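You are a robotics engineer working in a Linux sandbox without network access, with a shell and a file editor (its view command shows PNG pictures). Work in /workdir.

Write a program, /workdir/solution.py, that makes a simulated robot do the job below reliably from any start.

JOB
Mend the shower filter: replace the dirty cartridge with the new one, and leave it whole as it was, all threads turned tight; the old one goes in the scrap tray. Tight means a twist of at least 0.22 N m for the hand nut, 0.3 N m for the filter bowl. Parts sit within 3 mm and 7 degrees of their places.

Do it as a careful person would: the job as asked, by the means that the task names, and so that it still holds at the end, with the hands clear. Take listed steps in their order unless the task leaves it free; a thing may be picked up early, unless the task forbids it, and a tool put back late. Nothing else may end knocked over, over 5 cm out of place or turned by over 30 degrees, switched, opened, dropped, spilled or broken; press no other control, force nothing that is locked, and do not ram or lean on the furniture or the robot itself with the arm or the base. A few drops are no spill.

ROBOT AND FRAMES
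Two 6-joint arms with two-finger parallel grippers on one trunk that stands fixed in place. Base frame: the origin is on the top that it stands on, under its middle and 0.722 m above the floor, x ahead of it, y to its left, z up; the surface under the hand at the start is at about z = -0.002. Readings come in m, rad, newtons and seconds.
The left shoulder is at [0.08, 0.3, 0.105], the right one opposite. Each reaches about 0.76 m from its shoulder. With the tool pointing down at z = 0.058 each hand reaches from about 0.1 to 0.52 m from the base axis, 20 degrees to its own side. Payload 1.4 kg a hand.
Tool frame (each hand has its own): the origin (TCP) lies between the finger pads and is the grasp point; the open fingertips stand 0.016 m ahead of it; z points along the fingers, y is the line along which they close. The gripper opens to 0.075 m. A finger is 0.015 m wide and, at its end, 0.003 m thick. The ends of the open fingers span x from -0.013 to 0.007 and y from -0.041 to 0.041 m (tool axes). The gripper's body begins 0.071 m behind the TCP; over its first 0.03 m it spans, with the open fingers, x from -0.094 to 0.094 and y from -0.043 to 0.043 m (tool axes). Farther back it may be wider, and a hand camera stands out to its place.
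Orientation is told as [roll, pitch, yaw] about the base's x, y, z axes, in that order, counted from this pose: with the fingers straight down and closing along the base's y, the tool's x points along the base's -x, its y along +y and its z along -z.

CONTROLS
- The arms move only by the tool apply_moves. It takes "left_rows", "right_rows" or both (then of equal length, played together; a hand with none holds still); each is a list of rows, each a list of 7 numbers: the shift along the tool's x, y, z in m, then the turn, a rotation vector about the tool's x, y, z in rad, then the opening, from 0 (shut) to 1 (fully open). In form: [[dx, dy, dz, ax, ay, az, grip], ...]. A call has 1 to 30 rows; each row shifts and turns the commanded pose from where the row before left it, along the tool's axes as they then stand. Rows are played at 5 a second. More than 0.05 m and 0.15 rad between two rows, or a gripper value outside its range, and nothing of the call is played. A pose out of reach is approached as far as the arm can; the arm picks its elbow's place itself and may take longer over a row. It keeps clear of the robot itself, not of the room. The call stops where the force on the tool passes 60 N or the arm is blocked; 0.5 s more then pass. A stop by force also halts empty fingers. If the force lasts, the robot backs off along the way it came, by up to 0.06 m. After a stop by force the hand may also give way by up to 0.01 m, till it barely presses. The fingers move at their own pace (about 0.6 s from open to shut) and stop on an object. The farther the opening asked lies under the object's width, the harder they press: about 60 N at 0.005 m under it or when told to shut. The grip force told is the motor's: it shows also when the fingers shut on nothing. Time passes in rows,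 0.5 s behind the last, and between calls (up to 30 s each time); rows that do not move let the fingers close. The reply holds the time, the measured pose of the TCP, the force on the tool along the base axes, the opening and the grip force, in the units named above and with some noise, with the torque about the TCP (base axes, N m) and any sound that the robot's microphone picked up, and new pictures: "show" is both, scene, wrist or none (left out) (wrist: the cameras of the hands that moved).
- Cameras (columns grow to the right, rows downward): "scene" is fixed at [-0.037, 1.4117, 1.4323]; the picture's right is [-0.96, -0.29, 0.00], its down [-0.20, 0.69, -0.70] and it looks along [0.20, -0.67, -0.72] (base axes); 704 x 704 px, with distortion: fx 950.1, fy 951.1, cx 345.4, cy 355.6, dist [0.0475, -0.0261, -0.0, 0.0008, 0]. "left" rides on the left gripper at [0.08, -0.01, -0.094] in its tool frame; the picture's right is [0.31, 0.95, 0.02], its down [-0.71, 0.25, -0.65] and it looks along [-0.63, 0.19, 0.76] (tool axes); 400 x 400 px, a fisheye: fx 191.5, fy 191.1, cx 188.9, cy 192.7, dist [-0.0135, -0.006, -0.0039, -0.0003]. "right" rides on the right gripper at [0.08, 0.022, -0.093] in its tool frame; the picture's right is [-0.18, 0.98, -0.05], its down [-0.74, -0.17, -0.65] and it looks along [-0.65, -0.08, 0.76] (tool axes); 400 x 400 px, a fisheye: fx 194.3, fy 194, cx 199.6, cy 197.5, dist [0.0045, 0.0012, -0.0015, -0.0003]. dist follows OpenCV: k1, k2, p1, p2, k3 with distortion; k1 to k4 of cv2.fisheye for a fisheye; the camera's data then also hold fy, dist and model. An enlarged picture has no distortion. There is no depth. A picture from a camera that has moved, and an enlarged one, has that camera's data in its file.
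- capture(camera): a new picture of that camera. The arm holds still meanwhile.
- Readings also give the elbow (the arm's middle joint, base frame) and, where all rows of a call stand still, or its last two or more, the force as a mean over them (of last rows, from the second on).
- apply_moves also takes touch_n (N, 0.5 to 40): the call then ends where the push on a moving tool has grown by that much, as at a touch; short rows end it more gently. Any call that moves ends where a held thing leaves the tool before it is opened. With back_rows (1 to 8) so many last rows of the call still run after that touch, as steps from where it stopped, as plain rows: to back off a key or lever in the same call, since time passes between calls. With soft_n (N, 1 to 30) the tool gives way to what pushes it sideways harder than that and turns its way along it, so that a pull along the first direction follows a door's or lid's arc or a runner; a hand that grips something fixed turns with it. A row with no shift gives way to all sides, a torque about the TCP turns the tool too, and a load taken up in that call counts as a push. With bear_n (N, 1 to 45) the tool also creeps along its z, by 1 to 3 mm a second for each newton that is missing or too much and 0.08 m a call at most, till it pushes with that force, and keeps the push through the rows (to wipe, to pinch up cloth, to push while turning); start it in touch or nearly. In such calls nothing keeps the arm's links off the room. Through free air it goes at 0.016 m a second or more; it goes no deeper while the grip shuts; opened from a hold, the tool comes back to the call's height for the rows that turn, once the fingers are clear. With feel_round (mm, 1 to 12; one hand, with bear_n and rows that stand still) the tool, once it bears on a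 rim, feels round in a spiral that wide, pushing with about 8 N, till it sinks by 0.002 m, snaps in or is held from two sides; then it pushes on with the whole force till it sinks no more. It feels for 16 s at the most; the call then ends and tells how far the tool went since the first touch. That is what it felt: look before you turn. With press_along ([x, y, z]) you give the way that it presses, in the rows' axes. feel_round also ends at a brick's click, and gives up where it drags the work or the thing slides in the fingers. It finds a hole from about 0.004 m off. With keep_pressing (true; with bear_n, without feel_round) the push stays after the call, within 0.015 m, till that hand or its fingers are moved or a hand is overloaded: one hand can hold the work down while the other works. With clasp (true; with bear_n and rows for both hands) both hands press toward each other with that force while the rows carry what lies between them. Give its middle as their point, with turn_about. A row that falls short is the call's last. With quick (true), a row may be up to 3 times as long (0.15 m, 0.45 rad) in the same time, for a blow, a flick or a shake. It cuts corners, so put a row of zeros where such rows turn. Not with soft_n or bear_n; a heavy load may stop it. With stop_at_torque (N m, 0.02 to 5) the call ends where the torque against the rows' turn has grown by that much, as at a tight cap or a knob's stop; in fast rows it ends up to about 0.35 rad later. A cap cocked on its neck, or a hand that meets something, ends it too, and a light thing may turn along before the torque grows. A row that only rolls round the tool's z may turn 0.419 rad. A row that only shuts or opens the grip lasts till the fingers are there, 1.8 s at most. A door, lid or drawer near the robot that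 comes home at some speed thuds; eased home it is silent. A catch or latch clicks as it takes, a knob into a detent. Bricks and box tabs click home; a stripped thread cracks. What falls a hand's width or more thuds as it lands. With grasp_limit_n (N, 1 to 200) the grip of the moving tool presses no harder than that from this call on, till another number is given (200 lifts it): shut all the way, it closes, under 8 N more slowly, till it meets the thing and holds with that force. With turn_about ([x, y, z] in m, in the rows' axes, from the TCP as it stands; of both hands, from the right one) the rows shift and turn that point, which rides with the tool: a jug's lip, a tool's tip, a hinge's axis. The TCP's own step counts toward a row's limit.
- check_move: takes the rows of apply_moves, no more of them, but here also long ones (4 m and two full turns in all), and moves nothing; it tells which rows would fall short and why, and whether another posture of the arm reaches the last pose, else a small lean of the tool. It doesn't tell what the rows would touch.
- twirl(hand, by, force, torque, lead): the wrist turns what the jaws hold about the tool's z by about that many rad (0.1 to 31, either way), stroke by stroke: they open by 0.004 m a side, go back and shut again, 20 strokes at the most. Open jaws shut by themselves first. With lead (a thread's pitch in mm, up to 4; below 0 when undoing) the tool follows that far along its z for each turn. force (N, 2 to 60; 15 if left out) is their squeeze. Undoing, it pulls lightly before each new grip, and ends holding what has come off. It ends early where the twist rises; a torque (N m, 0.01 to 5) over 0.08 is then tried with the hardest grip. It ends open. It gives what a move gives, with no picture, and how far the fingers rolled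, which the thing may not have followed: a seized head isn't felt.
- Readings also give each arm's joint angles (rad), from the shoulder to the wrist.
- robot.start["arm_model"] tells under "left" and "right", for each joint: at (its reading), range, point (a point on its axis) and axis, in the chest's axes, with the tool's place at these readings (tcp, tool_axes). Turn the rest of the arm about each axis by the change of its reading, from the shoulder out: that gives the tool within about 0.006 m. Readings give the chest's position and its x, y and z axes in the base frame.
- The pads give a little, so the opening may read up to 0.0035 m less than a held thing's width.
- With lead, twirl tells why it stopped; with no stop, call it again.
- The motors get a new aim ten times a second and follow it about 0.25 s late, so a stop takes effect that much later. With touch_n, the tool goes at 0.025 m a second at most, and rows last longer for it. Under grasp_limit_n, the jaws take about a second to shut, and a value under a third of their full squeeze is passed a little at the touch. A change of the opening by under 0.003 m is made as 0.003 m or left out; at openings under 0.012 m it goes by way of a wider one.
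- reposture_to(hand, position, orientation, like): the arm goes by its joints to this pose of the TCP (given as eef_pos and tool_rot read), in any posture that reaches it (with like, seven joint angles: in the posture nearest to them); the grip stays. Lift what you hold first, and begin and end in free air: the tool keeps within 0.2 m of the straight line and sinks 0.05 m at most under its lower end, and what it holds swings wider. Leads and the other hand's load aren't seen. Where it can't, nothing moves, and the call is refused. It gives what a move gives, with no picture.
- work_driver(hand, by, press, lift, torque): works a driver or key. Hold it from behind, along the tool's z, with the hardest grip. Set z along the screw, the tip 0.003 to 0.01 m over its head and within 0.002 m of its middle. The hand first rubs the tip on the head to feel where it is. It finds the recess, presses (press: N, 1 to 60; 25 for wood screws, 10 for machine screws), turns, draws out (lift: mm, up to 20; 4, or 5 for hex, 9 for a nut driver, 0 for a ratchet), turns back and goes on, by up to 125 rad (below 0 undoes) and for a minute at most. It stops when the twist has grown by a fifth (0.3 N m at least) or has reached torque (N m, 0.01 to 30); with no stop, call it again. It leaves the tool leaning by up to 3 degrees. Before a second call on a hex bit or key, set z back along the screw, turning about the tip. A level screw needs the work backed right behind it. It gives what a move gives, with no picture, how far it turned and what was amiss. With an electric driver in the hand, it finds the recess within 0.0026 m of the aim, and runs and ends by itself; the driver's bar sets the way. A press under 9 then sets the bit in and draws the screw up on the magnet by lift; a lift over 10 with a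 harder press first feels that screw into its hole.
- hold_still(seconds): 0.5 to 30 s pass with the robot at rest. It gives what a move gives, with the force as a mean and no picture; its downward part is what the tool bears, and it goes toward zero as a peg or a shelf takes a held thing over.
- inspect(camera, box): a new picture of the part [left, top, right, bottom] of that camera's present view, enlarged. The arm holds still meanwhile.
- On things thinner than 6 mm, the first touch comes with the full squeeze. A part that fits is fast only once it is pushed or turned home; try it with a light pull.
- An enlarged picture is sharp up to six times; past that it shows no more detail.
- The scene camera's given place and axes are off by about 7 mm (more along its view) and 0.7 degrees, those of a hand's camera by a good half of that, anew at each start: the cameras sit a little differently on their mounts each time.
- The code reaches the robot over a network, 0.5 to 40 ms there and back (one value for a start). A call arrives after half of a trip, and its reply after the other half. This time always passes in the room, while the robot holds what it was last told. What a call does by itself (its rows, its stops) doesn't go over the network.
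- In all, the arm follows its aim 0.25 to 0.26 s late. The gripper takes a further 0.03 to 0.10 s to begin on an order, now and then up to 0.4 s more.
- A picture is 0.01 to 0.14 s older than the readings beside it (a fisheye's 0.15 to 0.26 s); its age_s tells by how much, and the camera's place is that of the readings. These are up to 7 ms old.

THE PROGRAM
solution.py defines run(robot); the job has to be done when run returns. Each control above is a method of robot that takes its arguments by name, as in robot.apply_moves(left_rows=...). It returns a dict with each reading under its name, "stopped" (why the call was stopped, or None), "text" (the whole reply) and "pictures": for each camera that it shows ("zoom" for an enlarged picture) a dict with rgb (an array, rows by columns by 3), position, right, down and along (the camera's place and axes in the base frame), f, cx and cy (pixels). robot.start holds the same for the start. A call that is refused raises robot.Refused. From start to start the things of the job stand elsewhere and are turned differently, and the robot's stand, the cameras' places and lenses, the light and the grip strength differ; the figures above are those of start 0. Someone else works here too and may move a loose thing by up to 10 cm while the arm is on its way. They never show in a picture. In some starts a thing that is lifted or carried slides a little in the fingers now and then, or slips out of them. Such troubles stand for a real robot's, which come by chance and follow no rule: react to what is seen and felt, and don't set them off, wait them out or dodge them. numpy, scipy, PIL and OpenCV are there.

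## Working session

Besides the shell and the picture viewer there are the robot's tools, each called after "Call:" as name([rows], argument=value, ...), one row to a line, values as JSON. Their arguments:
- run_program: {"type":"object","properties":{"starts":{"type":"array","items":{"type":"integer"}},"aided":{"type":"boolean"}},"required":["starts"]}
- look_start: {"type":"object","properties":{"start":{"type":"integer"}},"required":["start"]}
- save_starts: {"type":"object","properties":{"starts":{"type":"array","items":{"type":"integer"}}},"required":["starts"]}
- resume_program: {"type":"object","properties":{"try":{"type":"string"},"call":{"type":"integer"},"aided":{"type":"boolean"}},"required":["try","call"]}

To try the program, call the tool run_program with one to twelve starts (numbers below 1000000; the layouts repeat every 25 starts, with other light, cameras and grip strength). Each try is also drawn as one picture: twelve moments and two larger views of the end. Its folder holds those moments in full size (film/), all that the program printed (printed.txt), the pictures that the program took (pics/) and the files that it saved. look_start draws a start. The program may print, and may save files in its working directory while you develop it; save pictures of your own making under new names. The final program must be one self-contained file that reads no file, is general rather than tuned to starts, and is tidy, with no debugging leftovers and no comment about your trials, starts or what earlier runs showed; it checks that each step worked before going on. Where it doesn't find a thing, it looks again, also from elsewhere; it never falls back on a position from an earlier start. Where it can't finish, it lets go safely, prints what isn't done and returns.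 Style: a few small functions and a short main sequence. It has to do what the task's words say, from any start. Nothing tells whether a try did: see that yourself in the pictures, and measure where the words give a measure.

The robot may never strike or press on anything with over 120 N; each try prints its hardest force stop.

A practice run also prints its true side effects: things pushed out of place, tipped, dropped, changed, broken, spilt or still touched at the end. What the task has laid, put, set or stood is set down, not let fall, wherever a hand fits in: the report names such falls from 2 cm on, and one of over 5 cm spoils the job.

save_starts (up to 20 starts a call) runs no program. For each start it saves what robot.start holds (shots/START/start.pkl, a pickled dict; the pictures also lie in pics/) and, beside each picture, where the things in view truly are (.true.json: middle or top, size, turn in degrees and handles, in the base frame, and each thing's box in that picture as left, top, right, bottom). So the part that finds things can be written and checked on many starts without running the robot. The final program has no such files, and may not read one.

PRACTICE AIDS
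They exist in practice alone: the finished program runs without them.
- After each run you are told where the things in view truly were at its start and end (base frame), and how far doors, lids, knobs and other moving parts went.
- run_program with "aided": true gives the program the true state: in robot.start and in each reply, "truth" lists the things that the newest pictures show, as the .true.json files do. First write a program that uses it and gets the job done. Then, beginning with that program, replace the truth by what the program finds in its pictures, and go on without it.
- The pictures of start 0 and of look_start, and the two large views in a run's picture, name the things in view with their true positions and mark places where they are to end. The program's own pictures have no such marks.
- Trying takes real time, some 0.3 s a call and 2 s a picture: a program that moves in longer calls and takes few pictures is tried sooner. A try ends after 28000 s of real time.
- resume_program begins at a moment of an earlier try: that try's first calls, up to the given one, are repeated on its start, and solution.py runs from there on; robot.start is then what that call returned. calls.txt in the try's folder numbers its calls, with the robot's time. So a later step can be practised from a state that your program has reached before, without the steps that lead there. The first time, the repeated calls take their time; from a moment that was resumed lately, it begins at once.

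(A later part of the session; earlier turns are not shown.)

```bash
cd /workdir/dev && cat src/a_base.py src/b_view.py src/c_arm.py
```

```text
"""Replace the dirty cartridge of the shower filter.

The arms first calibrate themselves from their hand cameras. The parts are then found by
fitting their outlines to pictures, taken off the rod, and put back round the new cartridge.
Lengths are in metres, angles in radians, and poses are 4 x 4 matrices in the base frame.
"""
import contextlib
import itertools
from dataclasses import dataclass, replace

import cv2
import numpy as np
from numpy.linalg import inv, norm
from scipy.ndimage import gaussian_filter, label, maximum_filter
from scipy.spatial.transform import Rotation

UP = np.array([0.0, 0.0, 1.0])
FINGERS_DOWN = np.diag([-1.0, 1.0, -1.0])
PINCH = np.array([-0.001, 0.0, 0.011])  # where the pads hold a part, in the tool's frame


class Failed(Exception):
    """A step could not be done."""


# ---------------------------------------------------------------- geometry

def turn(vector):
    return cv2.Rodrigues(np.asarray(vector, float))[0]


def frame(position=(0, 0, 0), axes=np.eye(3)):
    pose = np.eye(4)
    pose[:3, :3], pose[:3, 3] = axes, position
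    return pose


def moved(pose, shift=(0, 0, 0), spin=(0, 0, 0)):
    """The pose shifted, and turned about its own origin, along the base axes."""
    return frame(pose[:3, 3] + shift, turn(spin) @ pose[:3, :3])


def gap(start, end):
    """The shift and spin, as six numbers, that take one pose to another."""
    spin = cv2.Rodrigues(end[:3, :3] @ start[:3, :3].T)[0].ravel()
    return np.r_[end[:3, 3] - start[:3, 3], spin]


def apply(pose, points):
    return np.asarray(points) @ pose[:3, :3].T + pose[:3, 3]


def unit(vectors):
    return vectors / (norm(vectors, axis=-1, keepdims=True) + 1e-12)


def squared_up(columns):
    return Rotation.from_matrix(np.transpose(columns)).as_matrix()


def bearing(vector):
    return np.arctan2(vector[1], vector[0])


def heading(angle):
    return np.array([np.cos(angle), np.sin(angle), 0.0])


def apart(first, second):
    """The distance between points as seen from above."""
    return norm((first - second)[..., :2], axis=-1)


def at_height(point, height):
    return np.r_[point[:2], height]


# ---------------------------------------------------------------- cameras

class View:
    """A picture with the lens and pose of the camera that took it."""

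    def __init__(self, picture):
        self.rgb = picture["rgb"]
        self.focal = np.array([picture["f"], picture.get("fy", picture["f"])])
        self.centre = np.array([picture["cx"], picture["cy"]]) - 0.5
        self.fisheye = picture.get("model") == "fisheye"
        self.bulge = np.r_[1.0, picture.get("dist", [])[:4 if self.fisheye else 2]][::-1]
        axes = squared_up([picture[name] for name in ("right", "down", "along")])
        self.pose = frame(picture["position"], axes)
        self.shades = cv2.GaussianBlur(self.rgb / np.float32(255), (0, 0), 0.6)
        self.slopes = np.gradient(self.shades, axis=(1, 0))
        self.tool = self.opening = None

    def pixels(self, points):
        local = apply(inv(self.pose), points)
        off_axis = norm(local[..., :2], axis=-1, keepdims=True) + 1e-12
        angle = np.minimum(np.arctan2(off_axis, local[..., 2:]), 1.5)
        radius = angle if self.fisheye else np.tan(np.minimum(angle, 1.1))
        radius = radius * np.polyval(self.bulge, radius ** 2)
        return self.centre + self.focal * local[..., :2] * radius / off_axis

    def rays(self, pixels):
        """Unit directions in the camera's own axes."""
        flat = (np.asarray(pixels) - self.centre) / self.focal
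        radius = seen = norm(flat, axis=-1, keepdims=True)
        for _ in range(6):
            radius = seen / np.polyval(self.bulge, radius ** 2)
        angle = radius if self.fisheye else np.arctan(radius)
        return np.concatenate([unit(flat) * np.sin(angle), np.cos(angle)], axis=-1)

    def shows(self, pixels):
        side = len(self.rgb)
        inside = (np.abs(pixels - (side - 1) / 2) < side / 2 - 2).all(axis=-1)
        return inside & (norm(pixels - self.centre, axis=-1) < side / 2) if self.fisheye else inside

    def hides(self, points):
        """Which of the points lie behind the hand's own fingers."""
        if self.tool is None:
            return np.zeros(len(points), bool)
        eye, points = apply(inv(self.tool), self.pose[:3, 3]), apply(inv(self.tool), points)
        depth = np.minimum(np.arange(0.07, 0.16, 0.004)[:, None], norm(points - eye, axis=1))
        x, y, z = (eye + unit(points - eye) * depth[..., None]).T
        back, beside = 0.018 - z, np.abs(y) - self.opening / 2
        inside = (back > 0) & (x < 0.009) & (x > -0.008 - 0.7 * back)
        return (inside & (beside > -0.002) & (beside < 0.007 + 0.45 * back)).any(axis=1)

    def box(self, points, margin):
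        """The square of the picture that shows the points with a margin round them."""
        side, pixels = len(self.rgb), self.pixels(points)
        margin *= self.focal[0] / norm(points.mean(axis=0) - self.pose[:3, 3])
        half = np.clip(np.ptp(pixels, axis=0).max() / 2 + margin, side / 14, side / 3.5)
        middle = np.clip((pixels.min(axis=0) + pixels.max(axis=0)) / 2, half, side - half)
        return [int(edge) for edge in (*(middle - half), *(middle + half))]


# ---------------------------------------------------------------- arms

class Arm:
    """One arm, moved in true poses: the errors of its readings and its friction are made up for."""

    TRAIL = np.array([4, 8, 9, 7, 5, 5]) * 1e-3     # how far a moving joint trails its command
    STIFFNESS = np.array([80, 80, 80, 10, 10, 10])  # N m for each radian between command and joint
    PLAY = np.array([3, 0, 0, 0, 1.3, 0.6]) * 1e-3  # half the free play that gravity leaves
    # The errors: 6 joint zeros, 6 sags per metre of lever, the camera's shift and spin, the base's shift.
    USUAL_ERRORS = np.r_[[0] * 6, 0, 14, 10, 8, 60, 0, [0] * 9] * 1e-3
    ERROR_SIZES = np.r_[15, 15, 15, 50, 50, 50, 0, 5, 5, 8, 15, 0, [0.4] * 3, [5] * 3, [10] * 3] * 1e-3

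    def __init__(self, robot, side):
        self.robot, self.side = robot, side
        model, chest = robot.start["arm_model"][side], np.array(robot.start["chest position"])
        real = np.ptp(model["range"], axis=1) > 0
        self.zero, self.limits = np.array(model["at"])[real], np.array(model["range"])[real].T
        self.axes = unit(np.array(model["axis"])[real])
        self.pivots = np.array(model["point"])[real] + chest
        self.zero_pose = frame(model["tcp"] + chest, squared_up(model["tool_axes"]))
        self.base = self.pivots[0] * [1, 1, 0]
        self.errors, self.slack, self.motors = self.USUAL_ERRORS, np.zeros(6), self.zero
        self.grip, self.views, self.held, self.grasp = 1.0, [], None, None
        self.note(robot.start)
        self.command, self.aim, self.lead = self.read_pose, self.pose, np.zeros(6)
        self.lens = View(robot.start["pictures"][side])
        self.mount = inv(self.read_pose) @ self.lens.pose

    def chain(self, joints):
        """The tool's pose at these joint angles, and its Jacobian."""
        link, axes, pivots = np.eye(4), [], []
        for axis, pivot, angle in zip(self.axes, self.pivots, joints - self.zero):
            axes.append(link[:3, :3] @ axis)
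            pivots.append(apply(link, pivot))
            spin = turn(axis * angle)
            link = link @ frame(pivot - spin @ pivot, spin)
        tool = link @ self.zero_pose
        return tool, np.c_[np.cross(axes, tool[:3, 3] - pivots), axes].T

    def joints_for(self, pose, guess=None):
        joints = self.motors if guess is None else guess
        for _ in range(40):
            tool, jacobian = self.chain(joints)
            miss = gap(tool, pose)
            if norm(miss) < 2e-5:
                break
            step = np.linalg.solve(jacobian.T @ jacobian + 1e-5 * np.eye(6), jacobian.T @ miss)
            joints = np.clip(joints + step / max(1, 3 * np.abs(step).max()), *self.limits)
        return joints

    def misreading(self, motors):
        """How far the joints stand from their readings, play apart."""
        return self.errors[:6] - self.errors[6:12] * self.chain(motors)[1][2]

    def true_pose(self, motors, slack=0.0):
        return frame(self.errors[18:]) @ self.chain(motors + self.misreading(motors) - slack)[0]

    def camera_mount(self):
        return frame(self.errors[12:15], turn(self.errors[15:18])) @ self.mount

    def note(self, reply, way=()):
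        """Take in a reply; way holds the motor angles that were aimed at on the way there."""
        self.reply = reply
        axes = Rotation.from_euler("xyz", self.reading("tool_rot")).as_matrix() @ FINGERS_DOWN
        self.read_pose = frame(self.reading("eef_pos"), axes)
        now = self.joints_for(self.read_pose, way[-1] if len(way) else None)
        last_run = now - self.motors
        for motors in way:
            last_run = np.where(np.abs(now - motors) > 0.03, now - motors, last_run)
        self.motors, self.slack = now, np.clip(self.slack + last_run, -self.PLAY, self.PLAY)
        self.pose = self.true_pose(self.motors, self.slack)
        if self.held:
            self.held.pose = self.pose @ self.grasp

    def reading(self, name):
        return np.array(self.reply[f"{self.side}_{name}"])

    def motors_for(self, pose, guess=None):
        joints = self.joints_for(moved(pose, -self.errors[18:]), guess)
        return joints - self.misreading(joints - self.errors[:6])

    def reaches(self, pose):
        motors = self.motors_for(pose, self.zero)
        spare = min((motors - self.limits[0]).min(), (self.limits[1] - motors).min())
        return spare > 0.03 and norm(gap(self.true_pose(motors), pose)) < 1e-3

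    def stance(self, point, lean, swing=0.0):
        """A pose with level jaws at the point, the fingers leaning away from the arm, then swung about z."""
        facing = bearing(point - self.base) + swing
        return frame(point, turn(UP * facing) @ turn([0, -lean, 0]) @ FINGERS_DOWN) @ frame(-PINCH)

    @property
    def swing(self):
        outward = turn(UP * bearing(apply(self.aim, PINCH) - self.base))
        return bearing(np.cross(self.aim[:3, 1], UP) @ outward)

    def raised(self, pose, rise):
        """The pose raised, and leaning outward as little as the wrist needs there."""
        across = heading(bearing(pose[:3, 3] - self.base) - np.pi / 2)
        for lean in np.arange(0, 1.3, 0.1):
            if self.reaches(moved(pose, UP * rise, across * lean)):
                return moved(pose, UP * rise, across * lean)
        raise Failed(f"the {self.side} arm does not reach there")

    def arc(self, start, end):
        """Poses from start to end, as the joints would go by themselves."""
        first, last = self.motors_for(start, self.zero), self.motors_for(end, self.zero)
        count = int(max(np.abs(last - first).max() / 0.09, norm(gap(start, end)[:3]) / 0.025)) + 2
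        return [self.true_pose(motors) for motors in np.linspace(first, last, count)]

    def play(self, commands, way=(), **options):
        """Send commanded poses as rows, rounded as the robot rounds them; tells if a torque ended it."""
        for first in range(0, len(commands), 30):
            rows = []
            for command in commands[first:first + 30]:
                shift, spin = (gap(self.command, command).reshape(2, 3) @ self.command[:3, :3]).round(4)
                self.command = self.command @ frame(shift, turn(spin))
                rows.append([*shift.tolist(), *spin.tolist(), self.grip])
            self.note(self.robot.apply_moves(**{f"{self.side}_rows": rows}, **options), way[first:first + 30])
            stopped = self.reply["stopped"]
            if stopped:
                self.command, self.aim, self.lead = self.read_pose, self.pose, np.zeros(6)
                if "torque" in stopped:
                    return True
                raise Failed(f"the {self.side} arm was {stopped}")
        return False

    def anchor(self):
        """In free air, give the robot the commanded pose outright, so that both count from there."""
        angles = Rotation.from_matrix(self.command[:3, :3] @ FINGERS_DOWN).as_euler("xyz")
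        with contextlib.suppress(self.robot.Refused):
            self.note(self.robot.reposture_to(hand=self.side, position=self.command[:3, 3].tolist(),
                                              orientation=angles.tolist(), like=self.reading("joint angles").tolist()))

    def command_for(self, motors, press=0.0):
        """Each joint's command leads by what the joint trails, and by what it yields to press and load."""
        load = self.held.weight if self.held else 0.0
        return self.chain(motors + self.lead + (load - press) * self.chain(motors)[1][2] / self.STIFFNESS)[0]

    def move(self, *poses, speed=0.15, press=0.0, rest=0, **options):
        """Go through the poses in straight lines, pressing down with so many newtons."""
        way, commands, most = [self.motors_for(self.aim)], [], self.TRAIL + self.PLAY
        for pose in poses:
            shift, spin = gap(self.aim, pose).reshape(2, 3)
            count = int(max(norm(shift) * 5 / speed, norm(spin) / 0.11)) + 1
            for share in np.arange(1, count + 1) / count:
                way.append(self.motors_for(moved(self.aim, share * shift, share * spin), way[-1]))
                self.lead = np.clip(self.lead + 4 * (way[-1] - way[-2]),
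                                    np.minimum(-most, 0.8 * self.lead), np.maximum(most, 0.8 * self.lead))
                commands.append(self.command_for(way[-1], press))
            self.aim = pose
        return self.play(commands + commands[-1:] * rest, way[1:], **options)

    def settle(self, within=0.001, point=PINCH, tries=5):
        """In free air, correct the command till a point of the tool is where it is aimed."""
        wanted = self.motors_for(self.aim)
        for _ in range(tries):
            if norm((apply(self.aim, point) - apply(self.pose, point)) * [1, 1, 0.6]) < within:
                return True
            short = wanted + self.slack - self.motors
            ahead = np.sign(short)
            least = np.where(np.abs(short) > 0.0015, 0.5 * self.TRAIL + self.PLAY, -np.inf)
            self.lead = ahead * np.clip(ahead * self.lead + 0.6 * np.abs(short), least, 5 * self.TRAIL)
            self.play([self.command_for(wanted)])
        return False

    def jaws(self, width, force=200):
        """Open or shut the fingers; tells the opening that they come to."""
        self.grip = float(min(width / 0.075, 1))
        self.play([self.command], grasp_limit_n=force)
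        return self.reading("gripper_width")

    def look(self, at=None, margin=0.008):
        """The hand camera's whole view, or an enlargement of one thing."""
        camera = self.pose @ self.camera_mount()
        if at is None:
            view = View(self.robot.capture(camera=self.side)["pictures"][self.side])
        else:
            self.lens.pose = camera
            box = self.lens.box(at.outline(camera[:3, 3])[0], margin)
            view = View(self.robot.inspect(camera=self.side, box=box)["pictures"]["zoom"])
        view.pose, view.motors, view.slack = camera, self.motors, self.slack
        view.tool, view.opening = self.pose, self.reading("gripper_width")
        return view
```

```bash
cd /workdir/dev && cat src/e_fit.py src/f_calib.py src/g_bench.py
```

```text
# ---------------------------------------------------------------- fitting outlines

@dataclass(eq=False)
class Thing:
    """A thing made of drums (radius, bottom, top) and of chains of straight edges."""
    name: str
    drums: tuple = ()
    bore: float = 0.0
    colour: tuple = ()
    chains: tuple = ()
    level: float = 0.0    # the height of its place above the filter's seat
    pinch: float = 0.009  # how far below its top it is held
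    weight: float = 0.2   # N
    pitch: float = 0.0    # of its thread
    twist: float = 0.0    # the reading in N m, friction included, at which it is surely tight
    pose: np.ndarray = None
    scale: float = 1.0

    @property
    def height(self):
        return self.scale * self.drums[-1][2] if self.drums else 0.0

    @property
    def radius(self):
        return self.scale * (max(self.drums)[0] if self.drums else np.abs(self.chains).max())

    @property
    def width(self):
        """Its thickness where it is held."""
        return 2 * self.scale * self.drums[-1][0]

    @property
    def tilt(self):
        """The spin that takes upright to its axis."""
        return unit(np.cross(UP, self.pose[:3, 2])) * np.arccos(np.clip(self.pose[2, 2], -1, 1))

    def at(self, share, beyond=0.0):
        """The point of its axis at this share of its height, and so far beyond."""
        return apply(self.pose, UP * (self.height * share + beyond))

    def placed(self, middle, axes=np.eye(3)):
        """A copy of it with its middle there."""
        return replace(self, pose=frame(middle, axes) @ frame(-UP * self.height / 2))

    def outline(self, eye):
        """Points and tangents of the edges that are seen from eye."""
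        eye = apply(inv(self.pose), eye) / self.scale
        points, tangents = [], []
        for chain in map(np.array, self.chains):
            for start, end in zip(chain, chain[1:]):
                count = min(int(norm(end - start) / 0.002) + 2, 25)
                points += list(np.linspace(start, end, count + 2)[1:-1])
                tangents += [unit(end - start)] * count
        out = np.array([heading(angle) for angle in np.arange(0, 2 * np.pi, 0.14)])
        if self.bore:
            for level in (0, self.drums[-1][2]):
                points += list(self.bore * out[::2] + UP * level)
                tangents += list(np.cross(UP, out[::2]))
        for radius, bottom, top in self.drums:
            near = out @ eye > radius
            for level, seen in ((bottom, near | (eye[2] < bottom)), (top, near | (eye[2] > top))):
                points += list(radius * out[seen] + UP * level)
                tangents += list(np.cross(UP, out[seen]))
            aside = np.arccos(min(radius / norm(eye[:2]), 1))
            for side, level in itertools.product((-aside, aside), np.arange(bottom + 0.002, top, 0.003)):
                points.append(radius * heading(bearing(eye) + side) + UP * level)
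                tangents.append(UP)
        points, tangents = np.array(points), np.array(tangents)
        sight = points + unit(eye - points) * np.arange(0.001, 0.08, 0.002)[:, None, None]
        hidden = np.zeros(len(points), bool)
        for radius, bottom, top in self.drums:
            between = (sight[..., 2] > bottom) & (sight[..., 2] < top)
            hidden |= (between & (norm(sight[..., :2], axis=-1) < radius - 2e-4)).any(axis=0)
        return apply(self.pose, points[~hidden] * self.scale), tangents[~hidden] @ self.pose[:3, :3].T


def sample(image, pixels):
    return cv2.remap(image, pixels.astype(np.float32), None, cv2.INTER_LINEAR, borderMode=cv2.BORDER_REPLICATE)


def nearby_edges(thing, view, reach):
    """For each point of the outline: how far across it the picture's best edges lie, how clear
    they are, how it moves across with the thing's shift, spin and scale, and a pixel's size."""
    eye = view.pose[:3, 3]
    points, tangents = thing.outline(eye)
    across = unit(np.cross(points - eye, tangents))
    grain = np.maximum(norm(points - eye, axis=1) / view.focal[0], 2e-4)
    offsets = np.linspace(-1, 1, 81) * np.maximum(reach, 3 * grain)[:, None]
    line = points[:, None] + offsets[..., None] * across[:, None]
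    pixels = view.pixels(line)
    along = unit(view.pixels(line + 1e-4 * tangents[:, None]) - pixels)
    right, down = (sample(slope, pixels) for slope in view.slopes)
    crossing = norm(right * along[..., 1:] - down * along[..., :1], axis=-1)
    askew = norm(right * along[..., :1] + down * along[..., 1:], axis=-1)
    before, here, after = crossing[:, :-2], crossing[:, 1:-1], crossing[:, 2:]
    clear = (crossing ** 2 / (crossing ** 2 + 6 * askew ** 2 + 0.016 ** 2))[:, 1:-1]
    clear *= (here > before) & (here >= after)
    places = offsets[:, 1:-1] + offsets[:, 41:42] * (after - before) / (4 * here - 2 * before - 2 * after + 1e-9)
    best = np.arange(len(points))[:, None], np.argsort(-clear, axis=1)[:, :4]
    lever = points - thing.at(0.5)
    slopes = np.c_[across, np.cross(lever, across), (lever * across).sum(axis=1)]
    seen = view.shows(pixels[:, 40]) & ~view.hides(points)
    return places[best][seen], clear[best][seen], slopes[seen], grain[seen]


def fit(thing, views, shift=0.003, spin=(0.03, 0.03, 0), growth=0.0):
    """Move the thing's outline onto the edges in the views; tells the share of it that is found.

    shift, spin and growth tell how unsure its pose and its scale are beforehand."""
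    doubt = np.r_[np.ones(3) * shift, spin, growth]
    middle, scale = frame(thing.at(0.5), thing.pose[:3, :3]), thing.scale
    chance, change = np.random.default_rng(0), np.zeros(7)
    for reach, count in ((2.5 * np.max(shift) + 0.002, 60), (0.003, 1), (0.002, 1)):
        found = [nearby_edges(thing, view, reach) for view in views]
        places, clear, slopes, grain = (np.concatenate(column) for column in zip(*found))
        slopes, points = slopes * doubt, np.arange(len(grain))
        steps = chance.normal(size=(count, 7)) * np.linspace(0, 1.3, count)[:, None]
        for width in np.geomspace(reach / 4, 0.0004, 12):
            allowed = np.maximum(width, 0.8 * grain)
            misses = (places - (steps @ slopes.T)[..., None]) / allowed[:, None]
            agrees = clear / (1 + misses ** 2)
            edge = agrees.argmax(axis=2)
            weights = agrees.max(axis=2) ** 2 / (3 * allowed) ** 2
            weighted = slopes.T * weights[:, None]
            pull = weighted @ places[points, edge][..., None] - change[:, None]
            steps = np.linalg.solve(weighted @ slopes + np.eye(7), pull)[..., 0]
        support = agrees.max(axis=2).sum(axis=1)
        change += steps[(support - ((change + steps) ** 2).sum(axis=1)).argmax()]
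        thing.scale = scale * (1 + change[6] * growth)
        thing.pose = moved(middle, *(change * doubt)[:6].reshape(2, 3)) @ frame(-UP * thing.height / 2)
    return support.max() / (len(grain) + 10)


# ---------------------------------------------------------------- self-calibration

# The edges of an open finger that stand against the background, in the tool's frame, in mm.
FINGER = [[(6.2, 37.5, 12.6), (6.2, 39.75, 12.6), (6.2, 44.5, -13.8), (7, 60.05, -53)],
          [(-10.9, 37.5, 8), (-48.4, 37.5, -45)]]


def find_mount(arm):
    """Correct the camera's place on the hand by where it sees the open fingers."""
    chains = [np.array(chain) * [1, side, 1] / 1000 for chain in FINGER for side in (1, -1)]
    fingers = Thing("fingers", pose=frame(), chains=chains)
    for view in arm.views:
        view.pose, view.tool = arm.mount, None
    fit(fingers, arm.views, shift=0.004, spin=(0.005, 0.005, 0.005))
    arm.mount = inv(fingers.pose) @ arm.mount


def shared_sights(views):
    """Features seen in two views, as the two views' numbers and the ray in each."""
    sift = cv2.SIFT_create(contrastThreshold=0.02, enable_precise_upscale=True)
    found = [sift.detectAndCompute(cv2.cvtColor(v.rgb, cv2.COLOR_RGB2GRAY), None) for v in views]
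    spots = [np.array([key.pt for key in keys]) for keys, _ in found]
    marks = [np.sqrt(mark / mark.sum(axis=1, keepdims=True)) for _, mark in found]
    sights = []
    for i, j in itertools.combinations(range(len(views)), 2):
        unlike = 1 - marks[i] @ marks[j].T
        best, second = np.partition(unlike, 1, axis=1)[:, :2].T
        here, there = spots[i], spots[j][unlike.argmin(axis=1)]
        good = (best < 0.45 * second) & (norm(here - there, axis=1) > 4)
        good &= views[i].shows(here) & views[j].shows(there)
        sights.append((np.full(good.sum(), i), np.full(good.sum(), j),
                       views[i].rays(here[good]), views[j].rays(there[good])))
    return [np.concatenate(column) for column in zip(*sights)]


def calibrate(arms):
    """Find the arms' errors that make the rays to each shared feature meet; tells if they do."""
    first, second, first_rays, second_rays = shared_sights([view for arm in arms for view in arm.views])

    def misses(scaled):
        for arm, share in zip(arms, np.split(scaled, len(arms))):
            arm.errors = arm.USUAL_ERRORS + share * arm.ERROR_SIZES
            for view in arm.views:
                view.tool = arm.true_pose(view.motors, view.slack)
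                view.pose = view.tool @ arm.camera_mount()
        poses = np.array([view.pose for arm in arms for view in arm.views])
        baseline = unit(poses[first, :3, 3] - poses[second, :3, 3])
        a = np.cross(baseline, np.einsum("nij,nj->ni", poses[first, :3, :3], first_rays))
        b = np.cross(baseline, np.einsum("nij,nj->ni", poses[second, :3, :3], second_rays))
        return (np.cross(a, b) * baseline).sum(axis=1) / norm(np.c_[a, b], axis=1)

    nudges = np.eye(len(arms) * len(Arm.ERROR_SIZES))
    scaled = np.zeros(len(nudges))
    for tolerance in np.r_[np.geomspace(0.05, 0.003, 8), [0.003] * 4]:
        miss = misses(scaled)
        slope = np.array([misses(scaled + 1e-3 * nudge) - miss for nudge in nudges]) * 1e3
        weighted = slope / (1 + (miss / tolerance) ** 2) ** 2 / 0.005 ** 2
        scaled -= np.linalg.solve(weighted @ slope.T + nudges, weighted @ miss + scaled)
    miss = misses(scaled)
    for arm in arms:
        arm.aim = arm.pose = arm.true_pose(arm.motors, arm.slack)
    return np.median(np.abs(miss)) < 0.004


# Bearing toward the other arm, reach, height, lean, swing and roll of the views from above the work.
SURVEY = [(-0.35, 0.24, 0.22, 0.50, 0.0, 0), (-0.45, 0.25, 0.23, 0.70, 0.8, 0), (-0.10, 0.38, 0.33, 1.15, 0.4, 0),
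          (0.00, 0.18, 0.21, 0.40, 0.0, 0), (0.10, 0.26, 0.23, 0.80, 0.9, 0), (0.30, 0.23, 0.29, 1.00, 0.0, 0),
          (0.40, 0.26, 0.23, 0.75, -0.8, 0), (0.55, 0.39, 0.31, 1.10, -0.3, 0), (0.60, 0.20, 0.21, 0.45, 0.4, 0),
          (0.80, 0.32, 0.22, 0.55, 0.1, 0), (0.85, 0.26, 0.23, 0.80, -0.9, 0), (0.90, 0.28, 0.22, 0.40, 0, -1.5),
          (0.40, 0.24, 0.22, 0.40, 0, -1.5), (-0.10, 0.24, 0.22, 0.40, 0, -1.5), (-0.60, 0.24, 0.22, 0.40, 0, -0.6),
          (-0.70, 0.24, 0.22, 0.40, 0, 1.5), (-0.10, 0.24, 0.22, 0.40, 0, 1.5), (0.45, 0.28, 0.22, 0.40, 0, 1.5)]


def survey(bench, arm):
    """Rise, and take pictures of the work from all round."""
    inward, views = -np.sign(arm.base[1]), []
    make_way(bench, arm)
    arm.move(arm.raised(arm.aim, max(0.23 - arm.aim[2, 3], 0)))
    arm.anchor()
    for toward, reach, height, lean, swing, roll in SURVEY:
        spot = arm.base + heading(inward * toward) * reach + UP * height
        pose = arm.stance(spot, lean, inward * swing) @ frame(axes=turn(-UP * inward * roll))
        arm.move(*([pose] if views else arm.arc(arm.aim, pose)), rest=2)
        views.append(arm.look())
    return views


def wake(bench):
    """Calibrate the arms on their first pictures and on a survey each."""
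    for arm in bench.arms:
        arm.views = [arm.look()]
    for _ in range(2):
        for arm in bench.arms:
            arm.views += survey(bench, arm)
            find_mount(arm)
        if calibrate(bench.arms):
            return
    raise Failed("the hand cameras' pictures do not agree with each other")


# ---------------------------------------------------------------- the bench

WOOD, BLUE = (205, 180, 150), (75, 115, 180)
CARTRIDGE = [(0.0215, 0, 0.036)]
ROD_END = [(0.0036, 0.072, 0.082), (0.0026, 0.082, 0.083)]
SEAT = 0.032    # the height of the cartridge's seat above the board
REACH = 0.46    # how far from its base an arm works with the fingers down
# Points on the outside of an open hand, in the tool's frame.
HAND = np.array([radius * heading(angle) - UP * 0.071 for radius in (0.05, 0.095) for angle in np.arange(0, 6.2, 0.39)]
                + [(x, side * y, z) for side in (1, -1) for x, y, z in
                   [(0, 0.02, 0.016), (0, 0.041, 0.016), (0, 0.047, -0.015), (0, 0.061, -0.05), (-0.05, 0.05, -0.045)]])


def rectangle(across, along, level=0.0):
    return [(x * across / 2, y * along / 2, level) for x, y in ((1, 1), (1, -1), (-1, -1), (-1, 1), (1, 1))]


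class Bench:
    """The two arms and the things of the job, at their usual sizes till they have been seen."""

    def __init__(self, robot):
        self.arms = [Arm(robot, "right"), Arm(robot, "left")]
        self.worker = None
        self.bowl = Thing("filter bowl", [(0.033, 0, 0.010), (0.0318, 0.0928, 0.094), (0.0166, 0.099, 0.1143)],
                          colour=BLUE, pinch=0.005, weight=1.8, pitch=0.002, twist=0.6)
        self.nut = Thing("hand nut", [(0.0131, 0, 0.011)], 0.0036, (190, 50, 35),
                         level=0.076, pinch=0.003, pitch=0.00125, twist=0.5)
        self.block = Thing("carbon block", [(0.0212, 0, 0.005), (0.0212, 0.005, 0.025), (0.0212, 0.025, 0.03)],
                           0.0045, (75, 75, 80), level=0.045)
        self.spacer = Thing("spacer disc", [(0.0235, 0, 0.009)], 0.0045, BLUE, level=0.036, pinch=0.0015)
        self.dirty = Thing("dirty cartridge", CARTRIDGE, 0.0045, (165, 105, 50))
        self.new = Thing("new cartridge", CARTRIDGE, 0.0045, (235, 230, 228))
        self.head = Thing("filter head", [(0.0336, -0.016, 0), (0.028, 0, 0.009), (0.0035, 0.009, 0.072), *ROD_END])
        self.tray = Thing("scrap tray", [(0.06, 0, 0.022)], colour=(170, 60, 55))
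        self.mat = Thing("mat", colour=(160, 185, 170), chains=[rectangle(0.183, 0.1935)])
        self.parts = [self.bowl, self.nut, self.block, self.spacer, self.dirty, self.new]

    @property
    def top(self):
        """The height of the board."""
        return self.mat.pose[2, 3]

    def off_board(self, points):
        """How far the points lie outside the board, or outside the arms' common ground till that is known."""
        if self.mat.pose is None:
            return (np.abs(points[..., :2] - (0.3, 0)) - (0.1, 0.45)).max(axis=-1)
        local = apply(inv(self.mat.pose), points)[..., :2] / self.mat.scale
        return (np.abs(local - (0, -0.27)) - (0.113, 0.387)).max(axis=-1)

    def standing(self, but=None):
        """The things whose places are known."""
        return [thing for thing in (*self.parts, self.head, self.tray) if thing.pose is not None and thing is not but]

    def home(self, part):
        """The pose of the part's place in the filter."""
        return self.head.pose @ frame(UP * part.level * self.head.scale)

    def on_rod(self, part):
        return self.head.pose is not None and norm(apply(inv(self.head.pose), part.at(0.5))[:2]) < 0.008

    def clearance(self, points, things):
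        """How far the points keep from the things, each taken as an upright drum."""
        least = 1.0
        for thing in things:
            middle, lying = thing.at(0.5), norm(thing.pose[:2, 2])
            beside = apart(points, middle) - thing.radius - lying * thing.height / 3
            above = points[:, 2] - max(thing.at(0)[2], thing.at(1)[2]) - lying * thing.radius
            least = min(least, np.maximum(beside, above).min())
        return least

    def crowding(self, arm, pose):
        """By how much a hand at work lacks room beside other things, the table and its own arm."""
        points = apply(pose, HAND)
        others = [thing for thing in self.standing(arm.held) if apart(thing.at(0.8), apply(pose, PINCH)) > 0.025]
        room = (self.clearance(points, others), points[HAND[:, 2] < -0.06, 2].min() - self.top + 0.012,
                apart(points, arm.base).min() - 0.07)
        return sum(max(0.02 - each, 0) for each in room)

    def free_spot(self, part, arm):
        """A place on the board, on the mat if it may be, where this arm and the worker have room."""
        across, along = np.mgrid[-0.075:0.08:0.0075, -0.58:0.08:0.0075].reshape(2, -1)
        spots = apply(self.mat.pose, np.c_[across, along, 0 * along] * self.mat.scale)
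        best = (0.05, 0.07) if part is self.bowl else (-0.06, -0.06)
        cost = 0.05 * np.hypot(across - best[0], along - best[1])
        for other in self.standing(part):
            room = 0.145 if self.bowl in (part, other) else {self.head: 0.13, self.tray: 0.12}.get(other, 0.08)
            cost += np.maximum(room - apart(spots, other.at(0.5)), 0)
        for base in (arm.base, self.worker.base):
            cost += 3 * np.abs(apart(spots, base) - np.clip(apart(spots, base), 0.21, REACH - 0.02))
        return spots[cost.argmin()]
```

```bash
cd /workdir/dev && cat src/h_find.py src/j_job.py build.py devtail.py off.py
```

```text
# ---------------------------------------------------------------- finding things

FOUND = 0.42  # the share of its outline that shows where a thing truly is
CELL = 0.004


def colour_map(bench, thing, height, views):
    """A grid over the bench at this height, and how like the thing's colour each cell looks."""
    x, y = np.mgrid[0.08:0.54:CELL, -0.64:0.64:CELL]
    points, total, count = np.dstack([x, y, 0 * x + height]), 0, 0
    for view in views:
        pixels = view.pixels(points)
        seen = view.shows(pixels) & (norm(points - view.pose[:3, 3], axis=-1) < 0.5)
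        seen[seen] = ~view.hides(points[seen])
        total, count = total + seen[..., None] * np.log(sample(view.shades, pixels) + 0.08), count + seen
    shades, hue_first = total / np.maximum(count, 1)[..., None], np.eye(3) - 0.2
    shades = (shades - np.median(shades[(count > 1) & (bench.off_board(points) < 0)], axis=0)) @ hue_first
    wanted = np.log(np.add(thing.colour, 20) / np.add(WOOD, 20)) @ hue_first
    strong = np.interp(shades @ wanted / (wanted @ wanted), (0.2, 0.7), (0, 1))
    return points, (count > 1) * strong * np.interp(unit(shades) @ unit(wanted), (0.6, 0.9), (0, 1))


def likely_places(bench, thing, height):
    """Where the surveys show a patch of the thing's colour and size, the likeliest first."""
    score, size = 0, thing.radius / CELL
    for arm in bench.arms:
        points, like = colour_map(bench, thing, height, arm.views)
        score = np.maximum(score, gaussian_filter(like, 0.5 * size) - gaussian_filter(like, 1.6 * size))
    peaks = (score == maximum_filter(score, 13)) & (score > 0.08)
    score *= np.interp(bench.off_board(points), (0.02, 0.1), (1, 0.5))
    return points[peaks][np.argsort(-score[peaks])[:4]]


def guesses(bench, thing, height):
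    """Copies of the thing where it was last seen, then where its colour shows, if need be in new pictures."""
    known = thing.pose is not None
    if known:
        yield replace(thing)
    for look_again in (True,) if known else (False, True):
        for arm in bench.arms if look_again else ():
            make_way(bench, arm)
            arm.views = survey(bench, arm)
        yield from (thing.placed(point) for point in likely_places(bench, thing, height))


def best_fit(trials, views, shift, spin, growth=0.005):
    """Fit each of the trials; tells the share found of the best one, and that one."""
    shares = []
    for trial in trials:
        fit(trial, views, shift, spin, growth)
        shares.append(fit(trial, views, 0.002, np.minimum(spin, 0.05), growth))
    return max(shares), trials[np.argmax(shares)]


def look_round(bench, arm, thing, enlarged=True):
    """Pictures of the thing from three sides."""
    away = thing.at(0.5) - arm.base
    over = arm.base + heading(bearing(away)) * max(norm(away[:2]), 0.21) + UP * (thing.at(1)[2] + 0.03)
    views = []
    for swing in (0.9, -0.9, 0):
        travel(bench, arm, arm.stance(over, 0.1, swing))
        views.append(arm.look(thing if enlarged else None, 0.016))
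    return views


def arm_for(bench, point, wanted=None):
    """The wanted arm, or else the worker, if it reaches the point; otherwise the nearer arm."""
    wanted = wanted or bench.worker
    if wanted and apart(point, wanted.base) < REACH:
        return wanted
    return min(bench.arms, key=lambda arm: apart(point, arm.base))


def locate(bench, part, wanted=None):
    """Find how and where the part stands or lies; tells the arm that is over it."""
    for guess in guesses(bench, part, bench.top + min(part.height / 2, part.radius)):
        arm, middle = arm_for(bench, guess.at(0.5), wanted), guess.at(0.5)
        views = look_round(bench, arm, guess)
        share, best = best_fit([guess], views, 0.004, (0.04, 0.04, 0))
        if share < 1.4 * FOUND and not bench.on_rod(guess):
            tilts = [(0, 0, 0)] + [heading(angle) * np.pi / 2 for angle in np.arange(0, 6.2, 0.57)]
            trials = [guess] + [part.placed(middle, turn(tilt)) for tilt in tilts]
            share, best = best_fit(trials, views, 0.007, (0.2, 0.2, 0.2))
        if share > FOUND:
            part.pose, part.scale = best.pose, best.scale
            return arm
    raise Failed(f"the {part.name} is not to be seen")


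def find_filter(bench):
    """Find the closed filter, which tells the size of all its parts and the arm that works on it."""
    bowl = bench.bowl
    for guess in guesses(bench, bowl, 0.138):
        arm = arm_for(bench, guess.at(0.5))
        guess = bowl.placed(at_height(guess.at(0.5), 0.098))
        fit(guess, arm.views, 0.008, (0.05, 0.05, 0), 0.02)
        share, best = best_fit([guess], look_round(bench, arm, guess), 0.004, (0.05, 0.05, 0), 0.02)
        if share > FOUND:
            bench.worker, bench.head.pose = arm, best.pose
            for thing in (bench.head, bench.mat, *bench.parts):
                thing.scale = best.scale
            for part in bench.parts[:-1]:
                part.pose = bench.home(part)
            return
    raise Failed("the filter is not to be seen")


def find_mat(bench):
    """Find the mat, which tells how the board lies."""
    for guess in guesses(bench, bench.mat, bench.head.at(0)[2] - SEAT):
        trials = [guess.placed(guess.at(0), turn(UP * angle)) for angle in (-0.3, -0.15, 0, 0.15, 0.3)]
        views = min(bench.arms, key=lambda arm: apart(guess.at(0), arm.base)).views
        best = best_fit(trials, views, 0.005, (0.01, 0.01, 0.06))[1]
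        views = bench.worker.views + [bench.worker.look()]
        if best_fit([best], views, 0.004, (0.01, 0.01, 0.02))[0] > FOUND:
            bench.mat.pose = best.pose
            return
    raise Failed("the mat is not to be seen")


def see_tray(bench, guess, views):
    """Take the tray's middle from the patch of its colour nearest to the guess; tells if there is one."""
    points, like = colour_map(bench, guess, bench.top + 0.012, views)
    patches, count = label(gaussian_filter(like, 1) > 0.4)
    for patch in sorted((points[patches == n + 1] for n in range(count)), key=lambda p: apart(p, guess.at(0)).mean()):
        middle, sides, _ = cv2.minAreaRect(np.float32(patch[:, :2]))
        if 0.07 < min(sides) and max(sides) < 0.15 and apart(at_height(middle, 0), guess.at(0)) < 0.13:
            bench.tray.pose = frame(at_height(middle, bench.top))
            return True
    return False


def find_tray(bench):
    for guess in guesses(bench, bench.tray, bench.top + 0.012):
        tall = replace(guess, pose=moved(guess.pose, UP * 0.08))
        if see_tray(bench, guess, look_round(bench, arm_for(bench, guess.at(0)), tall, enlarged=False)):
            return
    raise Failed("the scrap tray is not to be seen")


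def find_rod(bench, level):
    """Measure where the end of the rod is that stands out above this level."""
    head = bench.head
    foot = max(level, 0.06)
    drums = [(radius, max(bottom - foot, 0), top - foot) for radius, bottom, top in head.drums if top > foot]
    rod = replace(head, name="rod", drums=drums, pose=head.pose @ frame(UP * foot * head.scale))
    if best_fit([rod], look_round(bench, bench.worker, rod), (0.003, 0.003, 0.0015), (0, 0, 0), 0)[0] < FOUND:
        raise Failed("the rod is not to be seen")
    head.pose = moved(head.pose, rod.at(1) - head.at(1))


# ---------------------------------------------------------------- the job

def look_over(bench):
    wake(bench)
    find_filter(bench)
    find_mat(bench)
    find_tray(bench)
    locate(bench, bench.new)


def put_aside(bench, part, arm=None):
    """Stand the part on a free spot within the worker's reach."""
    arm = arm or locate(bench, part)
    spot = bench.free_spot(part, arm)
    pick_up(bench, arm, part, spot, spot + UP * 0.05)
    set_down(bench, arm, spot)


def scrap(bench, part):
    """Stand the part in the tray, by way of the other arm if need be."""
    arm = locate(bench, part)
    nearest = arm_for(bench, bench.tray.at(0))
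    if nearest is not arm:
        spot = bench.free_spot(part, nearest)
        pick_up(bench, arm, part, spot, spot + UP * 0.05)
        set_down(bench, arm, spot)
        arm = locate(bench, part, nearest)
    pick_up(bench, arm, part, bench.tray.at(0), bench.tray.at(0, 0.05))
    set_down(bench, arm, bench.tray.at(0, 0.004))


def install(bench, part):
    """Put the part in its place in the filter, tight if it has a thread."""
    arm, head = bench.worker, bench.head
    if part is bench.bowl:
        locate(bench, bench.nut)
        head.pose = moved(head.pose, (bench.nut.at(0) - bench.home(bench.nut)[:3, 3]) * [1, 1, 0])
    else:
        find_rod(bench, part.level)
    finder = locate(bench, part)
    if finder is not arm or norm(part.tilt) > 0.15:
        put_aside(bench, part, finder)
        locate(bench, part)
    above, home = head.at(1, 0.02), bench.home(part)[:3, 3]
    pick_up(bench, arm, part, home, above + UP * 0.01)
    for _ in range(2):
        poses = presenting(bench, arm, arm.grasp, home, above)
        if not poses:
            raise Failed(f"the {part.name} has turned in the fingers")
        travel(bench, arm, poses[1])
        see_in_hand(arm)
    arm.move(poses[1], speed=0.05)
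    arm.settle(0.001, arm.grasp[:3, 3])
    slip_on(bench, arm, head.at(0, 0.009 * head.scale) if part is bench.bowl else head.at(1), 0.0027 if part.pitch else 0.005)
    if part.pitch:
        arm.move(arm.aim, press=part.weight)
        screw_tight(arm, part)
    else:
        arm.move(moved(arm.aim, (arm.pose - arm.aim)[:3, 3] + head.pose[:3, 2] * (home[2] + 0.002 - part.at(0)[2])), speed=0.03)
        touch_down(arm)
    let_go(arm)
    locate(bench, part)
    if not bench.on_rod(part) or part.at(0)[2] > home[2] + 0.0025:
        raise Failed(f"the {part.name} is not down in its place")


def recover(bench):
    """Stand what is still held on a free spot, and take the open hands up."""
    for arm in bench.arms:
        part = arm.held
        if part and arm.reading("gripper_width") < part.width - 0.008:
            arm.held = None
            part.pose = bench.home(part) if bench.on_rod(part) else frame(at_height(part.at(0), bench.top))
        elif part:
            with contextlib.suppress(Failed):
                arm.move(arm.raised(arm.aim, max(lift_for(bench, part), 0)), speed=0.04)
                set_down(bench, arm, bench.free_spot(part, arm))
        if arm.grip < 1:
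            let_go(arm)


def persist(bench, step, part):
    for _ in range(4):
        try:
            return step(bench, part)
        except Failed as trouble:
            print(f"Trying again, as {trouble}.")
            recover(bench)
    raise Failed(f"the {part.name} could not be put where it belongs")


def run(robot):
    bench = Bench(robot)
    look_over(bench)
    for part in (bench.bowl, bench.nut, bench.block, bench.spacer):
        persist(bench, put_aside, part)
    persist(bench, scrap, bench.dirty)
    for part in (bench.new, bench.spacer, bench.block, bench.nut, bench.bowl):
        persist(bench, install, part)
    make_way(bench)
import sys,glob
src=''.join(open(f).read() for f in sorted(glob.glob('/workdir/dev/src/*.py'))).rstrip()+'\n'
open('/workdir/dev/core.py','w').write(src)
if len(sys.argv)>1:
    extra='' if sys.argv[1]=='final' else '\n\n'+open('/workdir/dev/devtail.py').read()+''.join(open('/workdir/dev/'+f).read() for f in sys.argv[1:] if f!='dev')
    open('/workdir/solution.py','w').write(src+extra)
# ======== dev only
import sys, pickle, time, traceback, glob, os, copy
np.set_printoptions(suppress=True, linewidth=250, precision=4)
G=globals(); R=[None]; VIEWS=[]; EXTRA={}; FITS=[]
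class Log:
    def __init__(s, robot): s.r=robot; s.log=[('start',{},robot.start)]; s.start=robot.start; s.Refused=robot.Refused; s.T={}; s.see(robot.start); s.n=0; s.t=0
    def see(s,o):
        for t in o.get('truth',[]):
            if 'centre' in t: s.T[t['name']]=t
    def __getattr__(s, n):
        def f(**k):
            o=getattr(s.r,n)(**k); s.n+=1; s.see(o); s.t=o.get('time',s.t)
            s.log.append((n,k,{a:b for a,b in o.items() if a not in ('left','right','scene','zoom','pictures')}))
            if o.get('stopped'): print('  STOP call',s.n,o['stopped'][:150])
            snd=[l for l in o['text'].split('\n') if 'sound' in l or 'heard' in l]
            if snd: print('  SOUND call',s.n,snd)
            if os.path.exists('/workdir/dev/HALT') or os.path.exists('HALT'): raise KeyboardInterrupt
            return o
        return f
    def tr(s,name):
        t=s.T.get(name); return t and (t['centre'],t['yaw'],t['tilt'])
_look=Arm.look
def _lk(self,*a,**k):
    v=_look(self,*a,**k); v.n=self.robot.n; v.truth=dict(self.robot.T); v.side=self.side; v.i=len(VIEWS)
    VIEWS.append({k:x for k,x in v.__dict__.items() if k not in('shades','slopes')} if a and a[0] else v.__dict__); return v
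Arm.look=_lk
mm=lambda x:(np.array(x)*1e3).round(1)
_fit=fit
def fit(thing,views,*a,**k):
    before=replace(thing); sh=_fit(thing,views,*a,**k); who=sys._getframe(1).f_code.co_name
    FITS.append((R[0].n,who,before.__dict__,dict(thing.__dict__),[v.i for v in views],a,k,sh))
    if who!='best_fit': _say(who,thing,sh,before)
    return sh
def _say(who,thing,sh,before):
    t=R[0].T.get(thing.name); print(R[0].n,f'   fit {who} {thing.name} {sh:.2f} at',mm(thing.at(.5)),'d',mm(thing.at(.5)-before.at(.5)),'tilt',np.degrees(thing.tilt[:2]).round(1),f's{thing.scale:.3f}',*(['err',mm(thing.at(.5)-t['centre']),t['tilt']] if t else []))
_best=best_fit
def best_fit(trials,*a,**k):
    b=replace(trials[0]); sh,t=_best(trials,*a,**k); _say(f'best{len(trials)}',t,sh,b); return sh,t
def _trace(name,enter=False):
    f=G[name]
    def g(*a,**k):
        names=[x.name if isinstance(x,Thing) else x.side if isinstance(x,Arm) else x.round(3) if isinstance(x,np.ndarray) else round(x,2) for x in a if isinstance(x,(Thing,Arm,float,int)) or getattr(x,'shape',0)==(3,)]
        if enter: print(R[0].n,f't{R[0].t:.0f} >',name,*names)
        r=f(*a,**k); arm=next((x for x in a if isinstance(x,Arm)),None)
        if not enter: print(R[0].n,' <',name,*names,bool(r) if r is not None else '',*(state(arm) if arm else []))
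        return r
    g.__name__=name; G[name]=g
def state(arm): return 'z',mm(apply(arm.pose,PINCH)[2]),'lag',mm(gap(arm.pose,arm.aim)[[0,1,2,5]]),'w',mm(arm.reading('gripper_width')),'Tz',arm.reading('ft_torque')[2],R[0].tr('filter head') or ''
for _n in 'put_aside scrap install seat_filter locate pick_up set_down slip_on screw_tight recover find_tray survey'.split():
    if _n in G: _trace(_n,True)
for _n in 'shut_on comes_off touch_down see_tray'.split(): _trace(_n)
_move=Arm.move
def _mv(self,*p,**k):
    r=_move(self,*p,**k); who=sys._getframe(1).f_code.co_name
    if k.get('press') or who=='comes_off' and 'speed' in k: print(R[0].n,'  ',who,f'sw{self.swing:.2f}',*state(self),*(['foot',mm(self.held.at(0)-sys._getframe(1).f_locals['mouth'])] if who=='slip_on' else []))
    return r
Arm.move=_mv
class _P(pickle.Pickler):
    def persistent_id(s,o): return 'robot' if isinstance(o,Log) else o.__name__ if isinstance(o,type) and o.__name__ in('Bench','Arm','View','Thing') else None
class _U(pickle.Unpickler):
    def persistent_load(s,p): return R[0] if p=='robot' else G[p]
def save(bench,name):
    vs=[v for a in bench.arms for v in a.views+[a.lens]]; keep=[(v.shades,v.slopes) for v in vs]
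    for v in vs: v.shades=v.slopes=None
    _P(open(name+'.cp','wb')).dump((bench,R[0].n)); print('CHECKPOINT',name,'call',R[0].n)
    for v,k in zip(vs,keep): v.shades,v.slopes=k
def restore(path):
    b,R[0].n=_U(open(glob.glob('/workdir/runs/'+path+'.cp')[0],'rb')).load()
    for v in [v for a in b.arms for v in a.views]: v.shades=cv2.GaussianBlur(v.rgb/np.float32(255),(0,0),.6); v.slopes=np.gradient(v.shades,axis=(1,0))
    return b
_persist=persist
def persist(bench,step,part):
    save(bench,step.__name__+'_'+part.name.split()[0]); return _persist(bench,step,part)
def dev(fn):
    def run(robot):
        out=sys.stdout; sys.stdout=open('out.txt','w',buffering=1); robot=R[0]=Log(robot); t=time.time()
        try: fn(robot)
        except BaseException: traceback.print_exc(file=sys.stdout); out.write('EXC '+traceback.format_exc()[-200:])
        finally:
            pickle.dump(dict(log=robot.log,views=[{k:x for k,x in v.items() if k not in('shades','slopes')} for v in VIEWS],extra=dict(EXTRA,T=robot.T),fits=FITS),open('log.pkl','wb'))
            print('real time',round(time.time()-t),'cpu',round(time.process_time()),'sim',robot.t); sys.stdout.flush()
    return run
job=run; run=dev(job)
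# offline helpers
import pickle,sys,os,glob,json,time
sys.path.insert(0,'/workdir/dev')
from core import *
np.set_printoptions(suppress=True, linewidth=200, precision=4)
def load(run):
    d=pickle.load(open(glob.glob(f'/workdir/runs/{run}/log.pkl')[0],'rb')); vs=[]
    for x in d['views']:
        v=View.__new__(View); v.opening=.075; v.__dict__.update(x); v.shades=cv2.GaussianBlur(v.rgb/np.float32(255),(0,0),.6); v.slopes=np.gradient(v.shades,axis=(1,0)); vs.append(v)
    return d,vs
def draw(v,things=(),size=600,col=(255,0,255),img=None):
    k=size/len(v.rgb); im=cv2.resize(v.rgb,(size,size),interpolation=cv2.INTER_CUBIC) if img is None else img
    for t in things:
        p,_=t.outline(v.pose[:3,3]); h=v.hides(p)
        for q,hh in zip((v.pixels(p)+.5)*k-.5,h): cv2.circle(im,(int(q[0]*16),int(q[1]*16)),20,(255,255,0) if hh else col,-1,cv2.LINE_AA,4)
    return im
def sheet(ims,cols,out='/workdir/dev/m1.png'):
    ims=list(ims)
    while len(ims)%cols: ims.append(ims[0]*0)
    cv2.imwrite(out,np.vstack([np.hstack(ims[i:i+cols]) for i in range(0,len(ims),cols)])[...,::-1])
class FR:
    def __init__(s,start): s.start=start
def replay(d,side='left'):
    """per call: cmd joints, measured joints, joint torques"""
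    arm=Arm(FR(d['log'][0][2]),side); cmd=arm.read_pose; out=[]; q=arm.motors
    for i,(n,k,o) in enumerate(d['log']):
        if n=='apply_moves' and side+'_rows' in k:
            for r in k[side+'_rows']:
                cmd=cmd@frame(r[:3],turn(r[3:6])); q=arm.joints_for(cmd,q)
            arm.note(o,[q]); J=arm.chain(arm.motors)[1]
            out.append((i,q,arm.motors,J.T@np.r_[arm.reading('ft_force'),arm.reading('ft_torque')],len(k[side+'_rows'])))
    return out
def scatter(xs,ys,size=300,lim=None,title=''):
    im=np.full((size,size,3),255,np.uint8); xs=np.array(xs);ys=np.array(ys)
    lx,ly=lim or (np.abs(xs).max()*1.05,np.abs(ys).max()*1.05)
    cv2.line(im,(size//2,0),(size//2,size),(200,200,200));cv2.line(im,(0,size//2),(size,size//2),(200,200,200));cv2.rectangle(im,(0,0),(size-1,size-1),(0,0,0))
    for x,y in zip(xs,ys): cv2.circle(im,(int(size/2*(1+x/lx)),int(size/2*(1-y/ly))),2,(200,0,0),-1)
    cv2.putText(im,f'{title} x{lx:.3g} y{ly:.3g}',(3,12),0,.4,(0,0,0)); return im
def profile(views,pose,rmax=.04,z0=-.01,z1=.13,step=.0002,scale=1.,near=True):
    """mean edge strength for circles (r,z) round the axis + silhouettes (left half: colour of the tangent plane)"""
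    R,Z=np.meshgrid(np.arange(step,rmax,step),np.arange(z1,z0,-step)); acc=0;n=1e-9
    for v in views:
        for a in np.arange(0,6.28,.15):
            P=apply(pose,scale*(R[...,None]*heading(a)+Z[...,None]*UP)); px=v.pixels(P); al=unit(v.pixels(P+1e-4*(pose[:3,:3]@heading(a+np.pi/2)))-px)
            r,d=(sample(s,px) for s in v.slopes); c=norm(r*al[...,1:]-d*al[...,:1],axis=-1); k=norm(r*al[...,:1]+d*al[...,1:],axis=-1); ok=v.shows(px)
            acc=acc+ok*c**2/(c**2+20*k**2+.04**2); n=n+1
    e=acc/n; e=cv2.applyColorMap((255*e/e.max()).astype(np.uint8),cv2.COLORMAP_INFERNO)[...,::-1].copy()
    cols=[]
    for v in views[:1]:
        eye=apply(inv(pose),v.pose[:3,3])/scale
        for sg in (1,-1):
            a=bearing(eye)+sg*np.arccos(np.minimum(R/norm(eye[:2]),1)); P=apply(pose,scale*np.dstack([R*np.cos(a),R*np.sin(a),Z])); cols.append(sample(v.rgb,v.pixels(P)))
    im=np.hstack([e]+cols); W=R.shape[1]
    for z in np.arange(np.ceil(z0*100)/100,z1,.01): y=min(int((z1-z)/step),len(im)-1); cv2.line(im,(0,y),(8,y),(0,255,255)); cv2.putText(im,str(round(z*1e3)),(10,y+4),0,.4,(0,255,255)); im[y,::5]=(0,255,255)
    for k in range(3):
        for r in np.arange(.01,rmax-1e-6,.01): im[::5,k*W+int(round(r/step))-1]=(0,255,255)
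    from scipy.ndimage import maximum_filter
    e=acc/n; pk=np.argwhere((e==maximum_filter(e,7))&(e>.45*e.max())); pk=sorted(pk,key=lambda p:-e[tuple(p)])[:10]
    return im,[(round(R[tuple(p)]*1e3,1).item(),round(Z[tuple(p)]*1e3,1).item(),round(e[tuple(p)],2).item()) for p in pk]
def fits(d,name=None,who=None): return [(n,w,Thing(**b),Thing(**a),vi,args,k,sh) for n,w,b,a,vi,args,k,sh in d['fits'] if (name is None or name in b['name']) and (who is None or w==who)]
```

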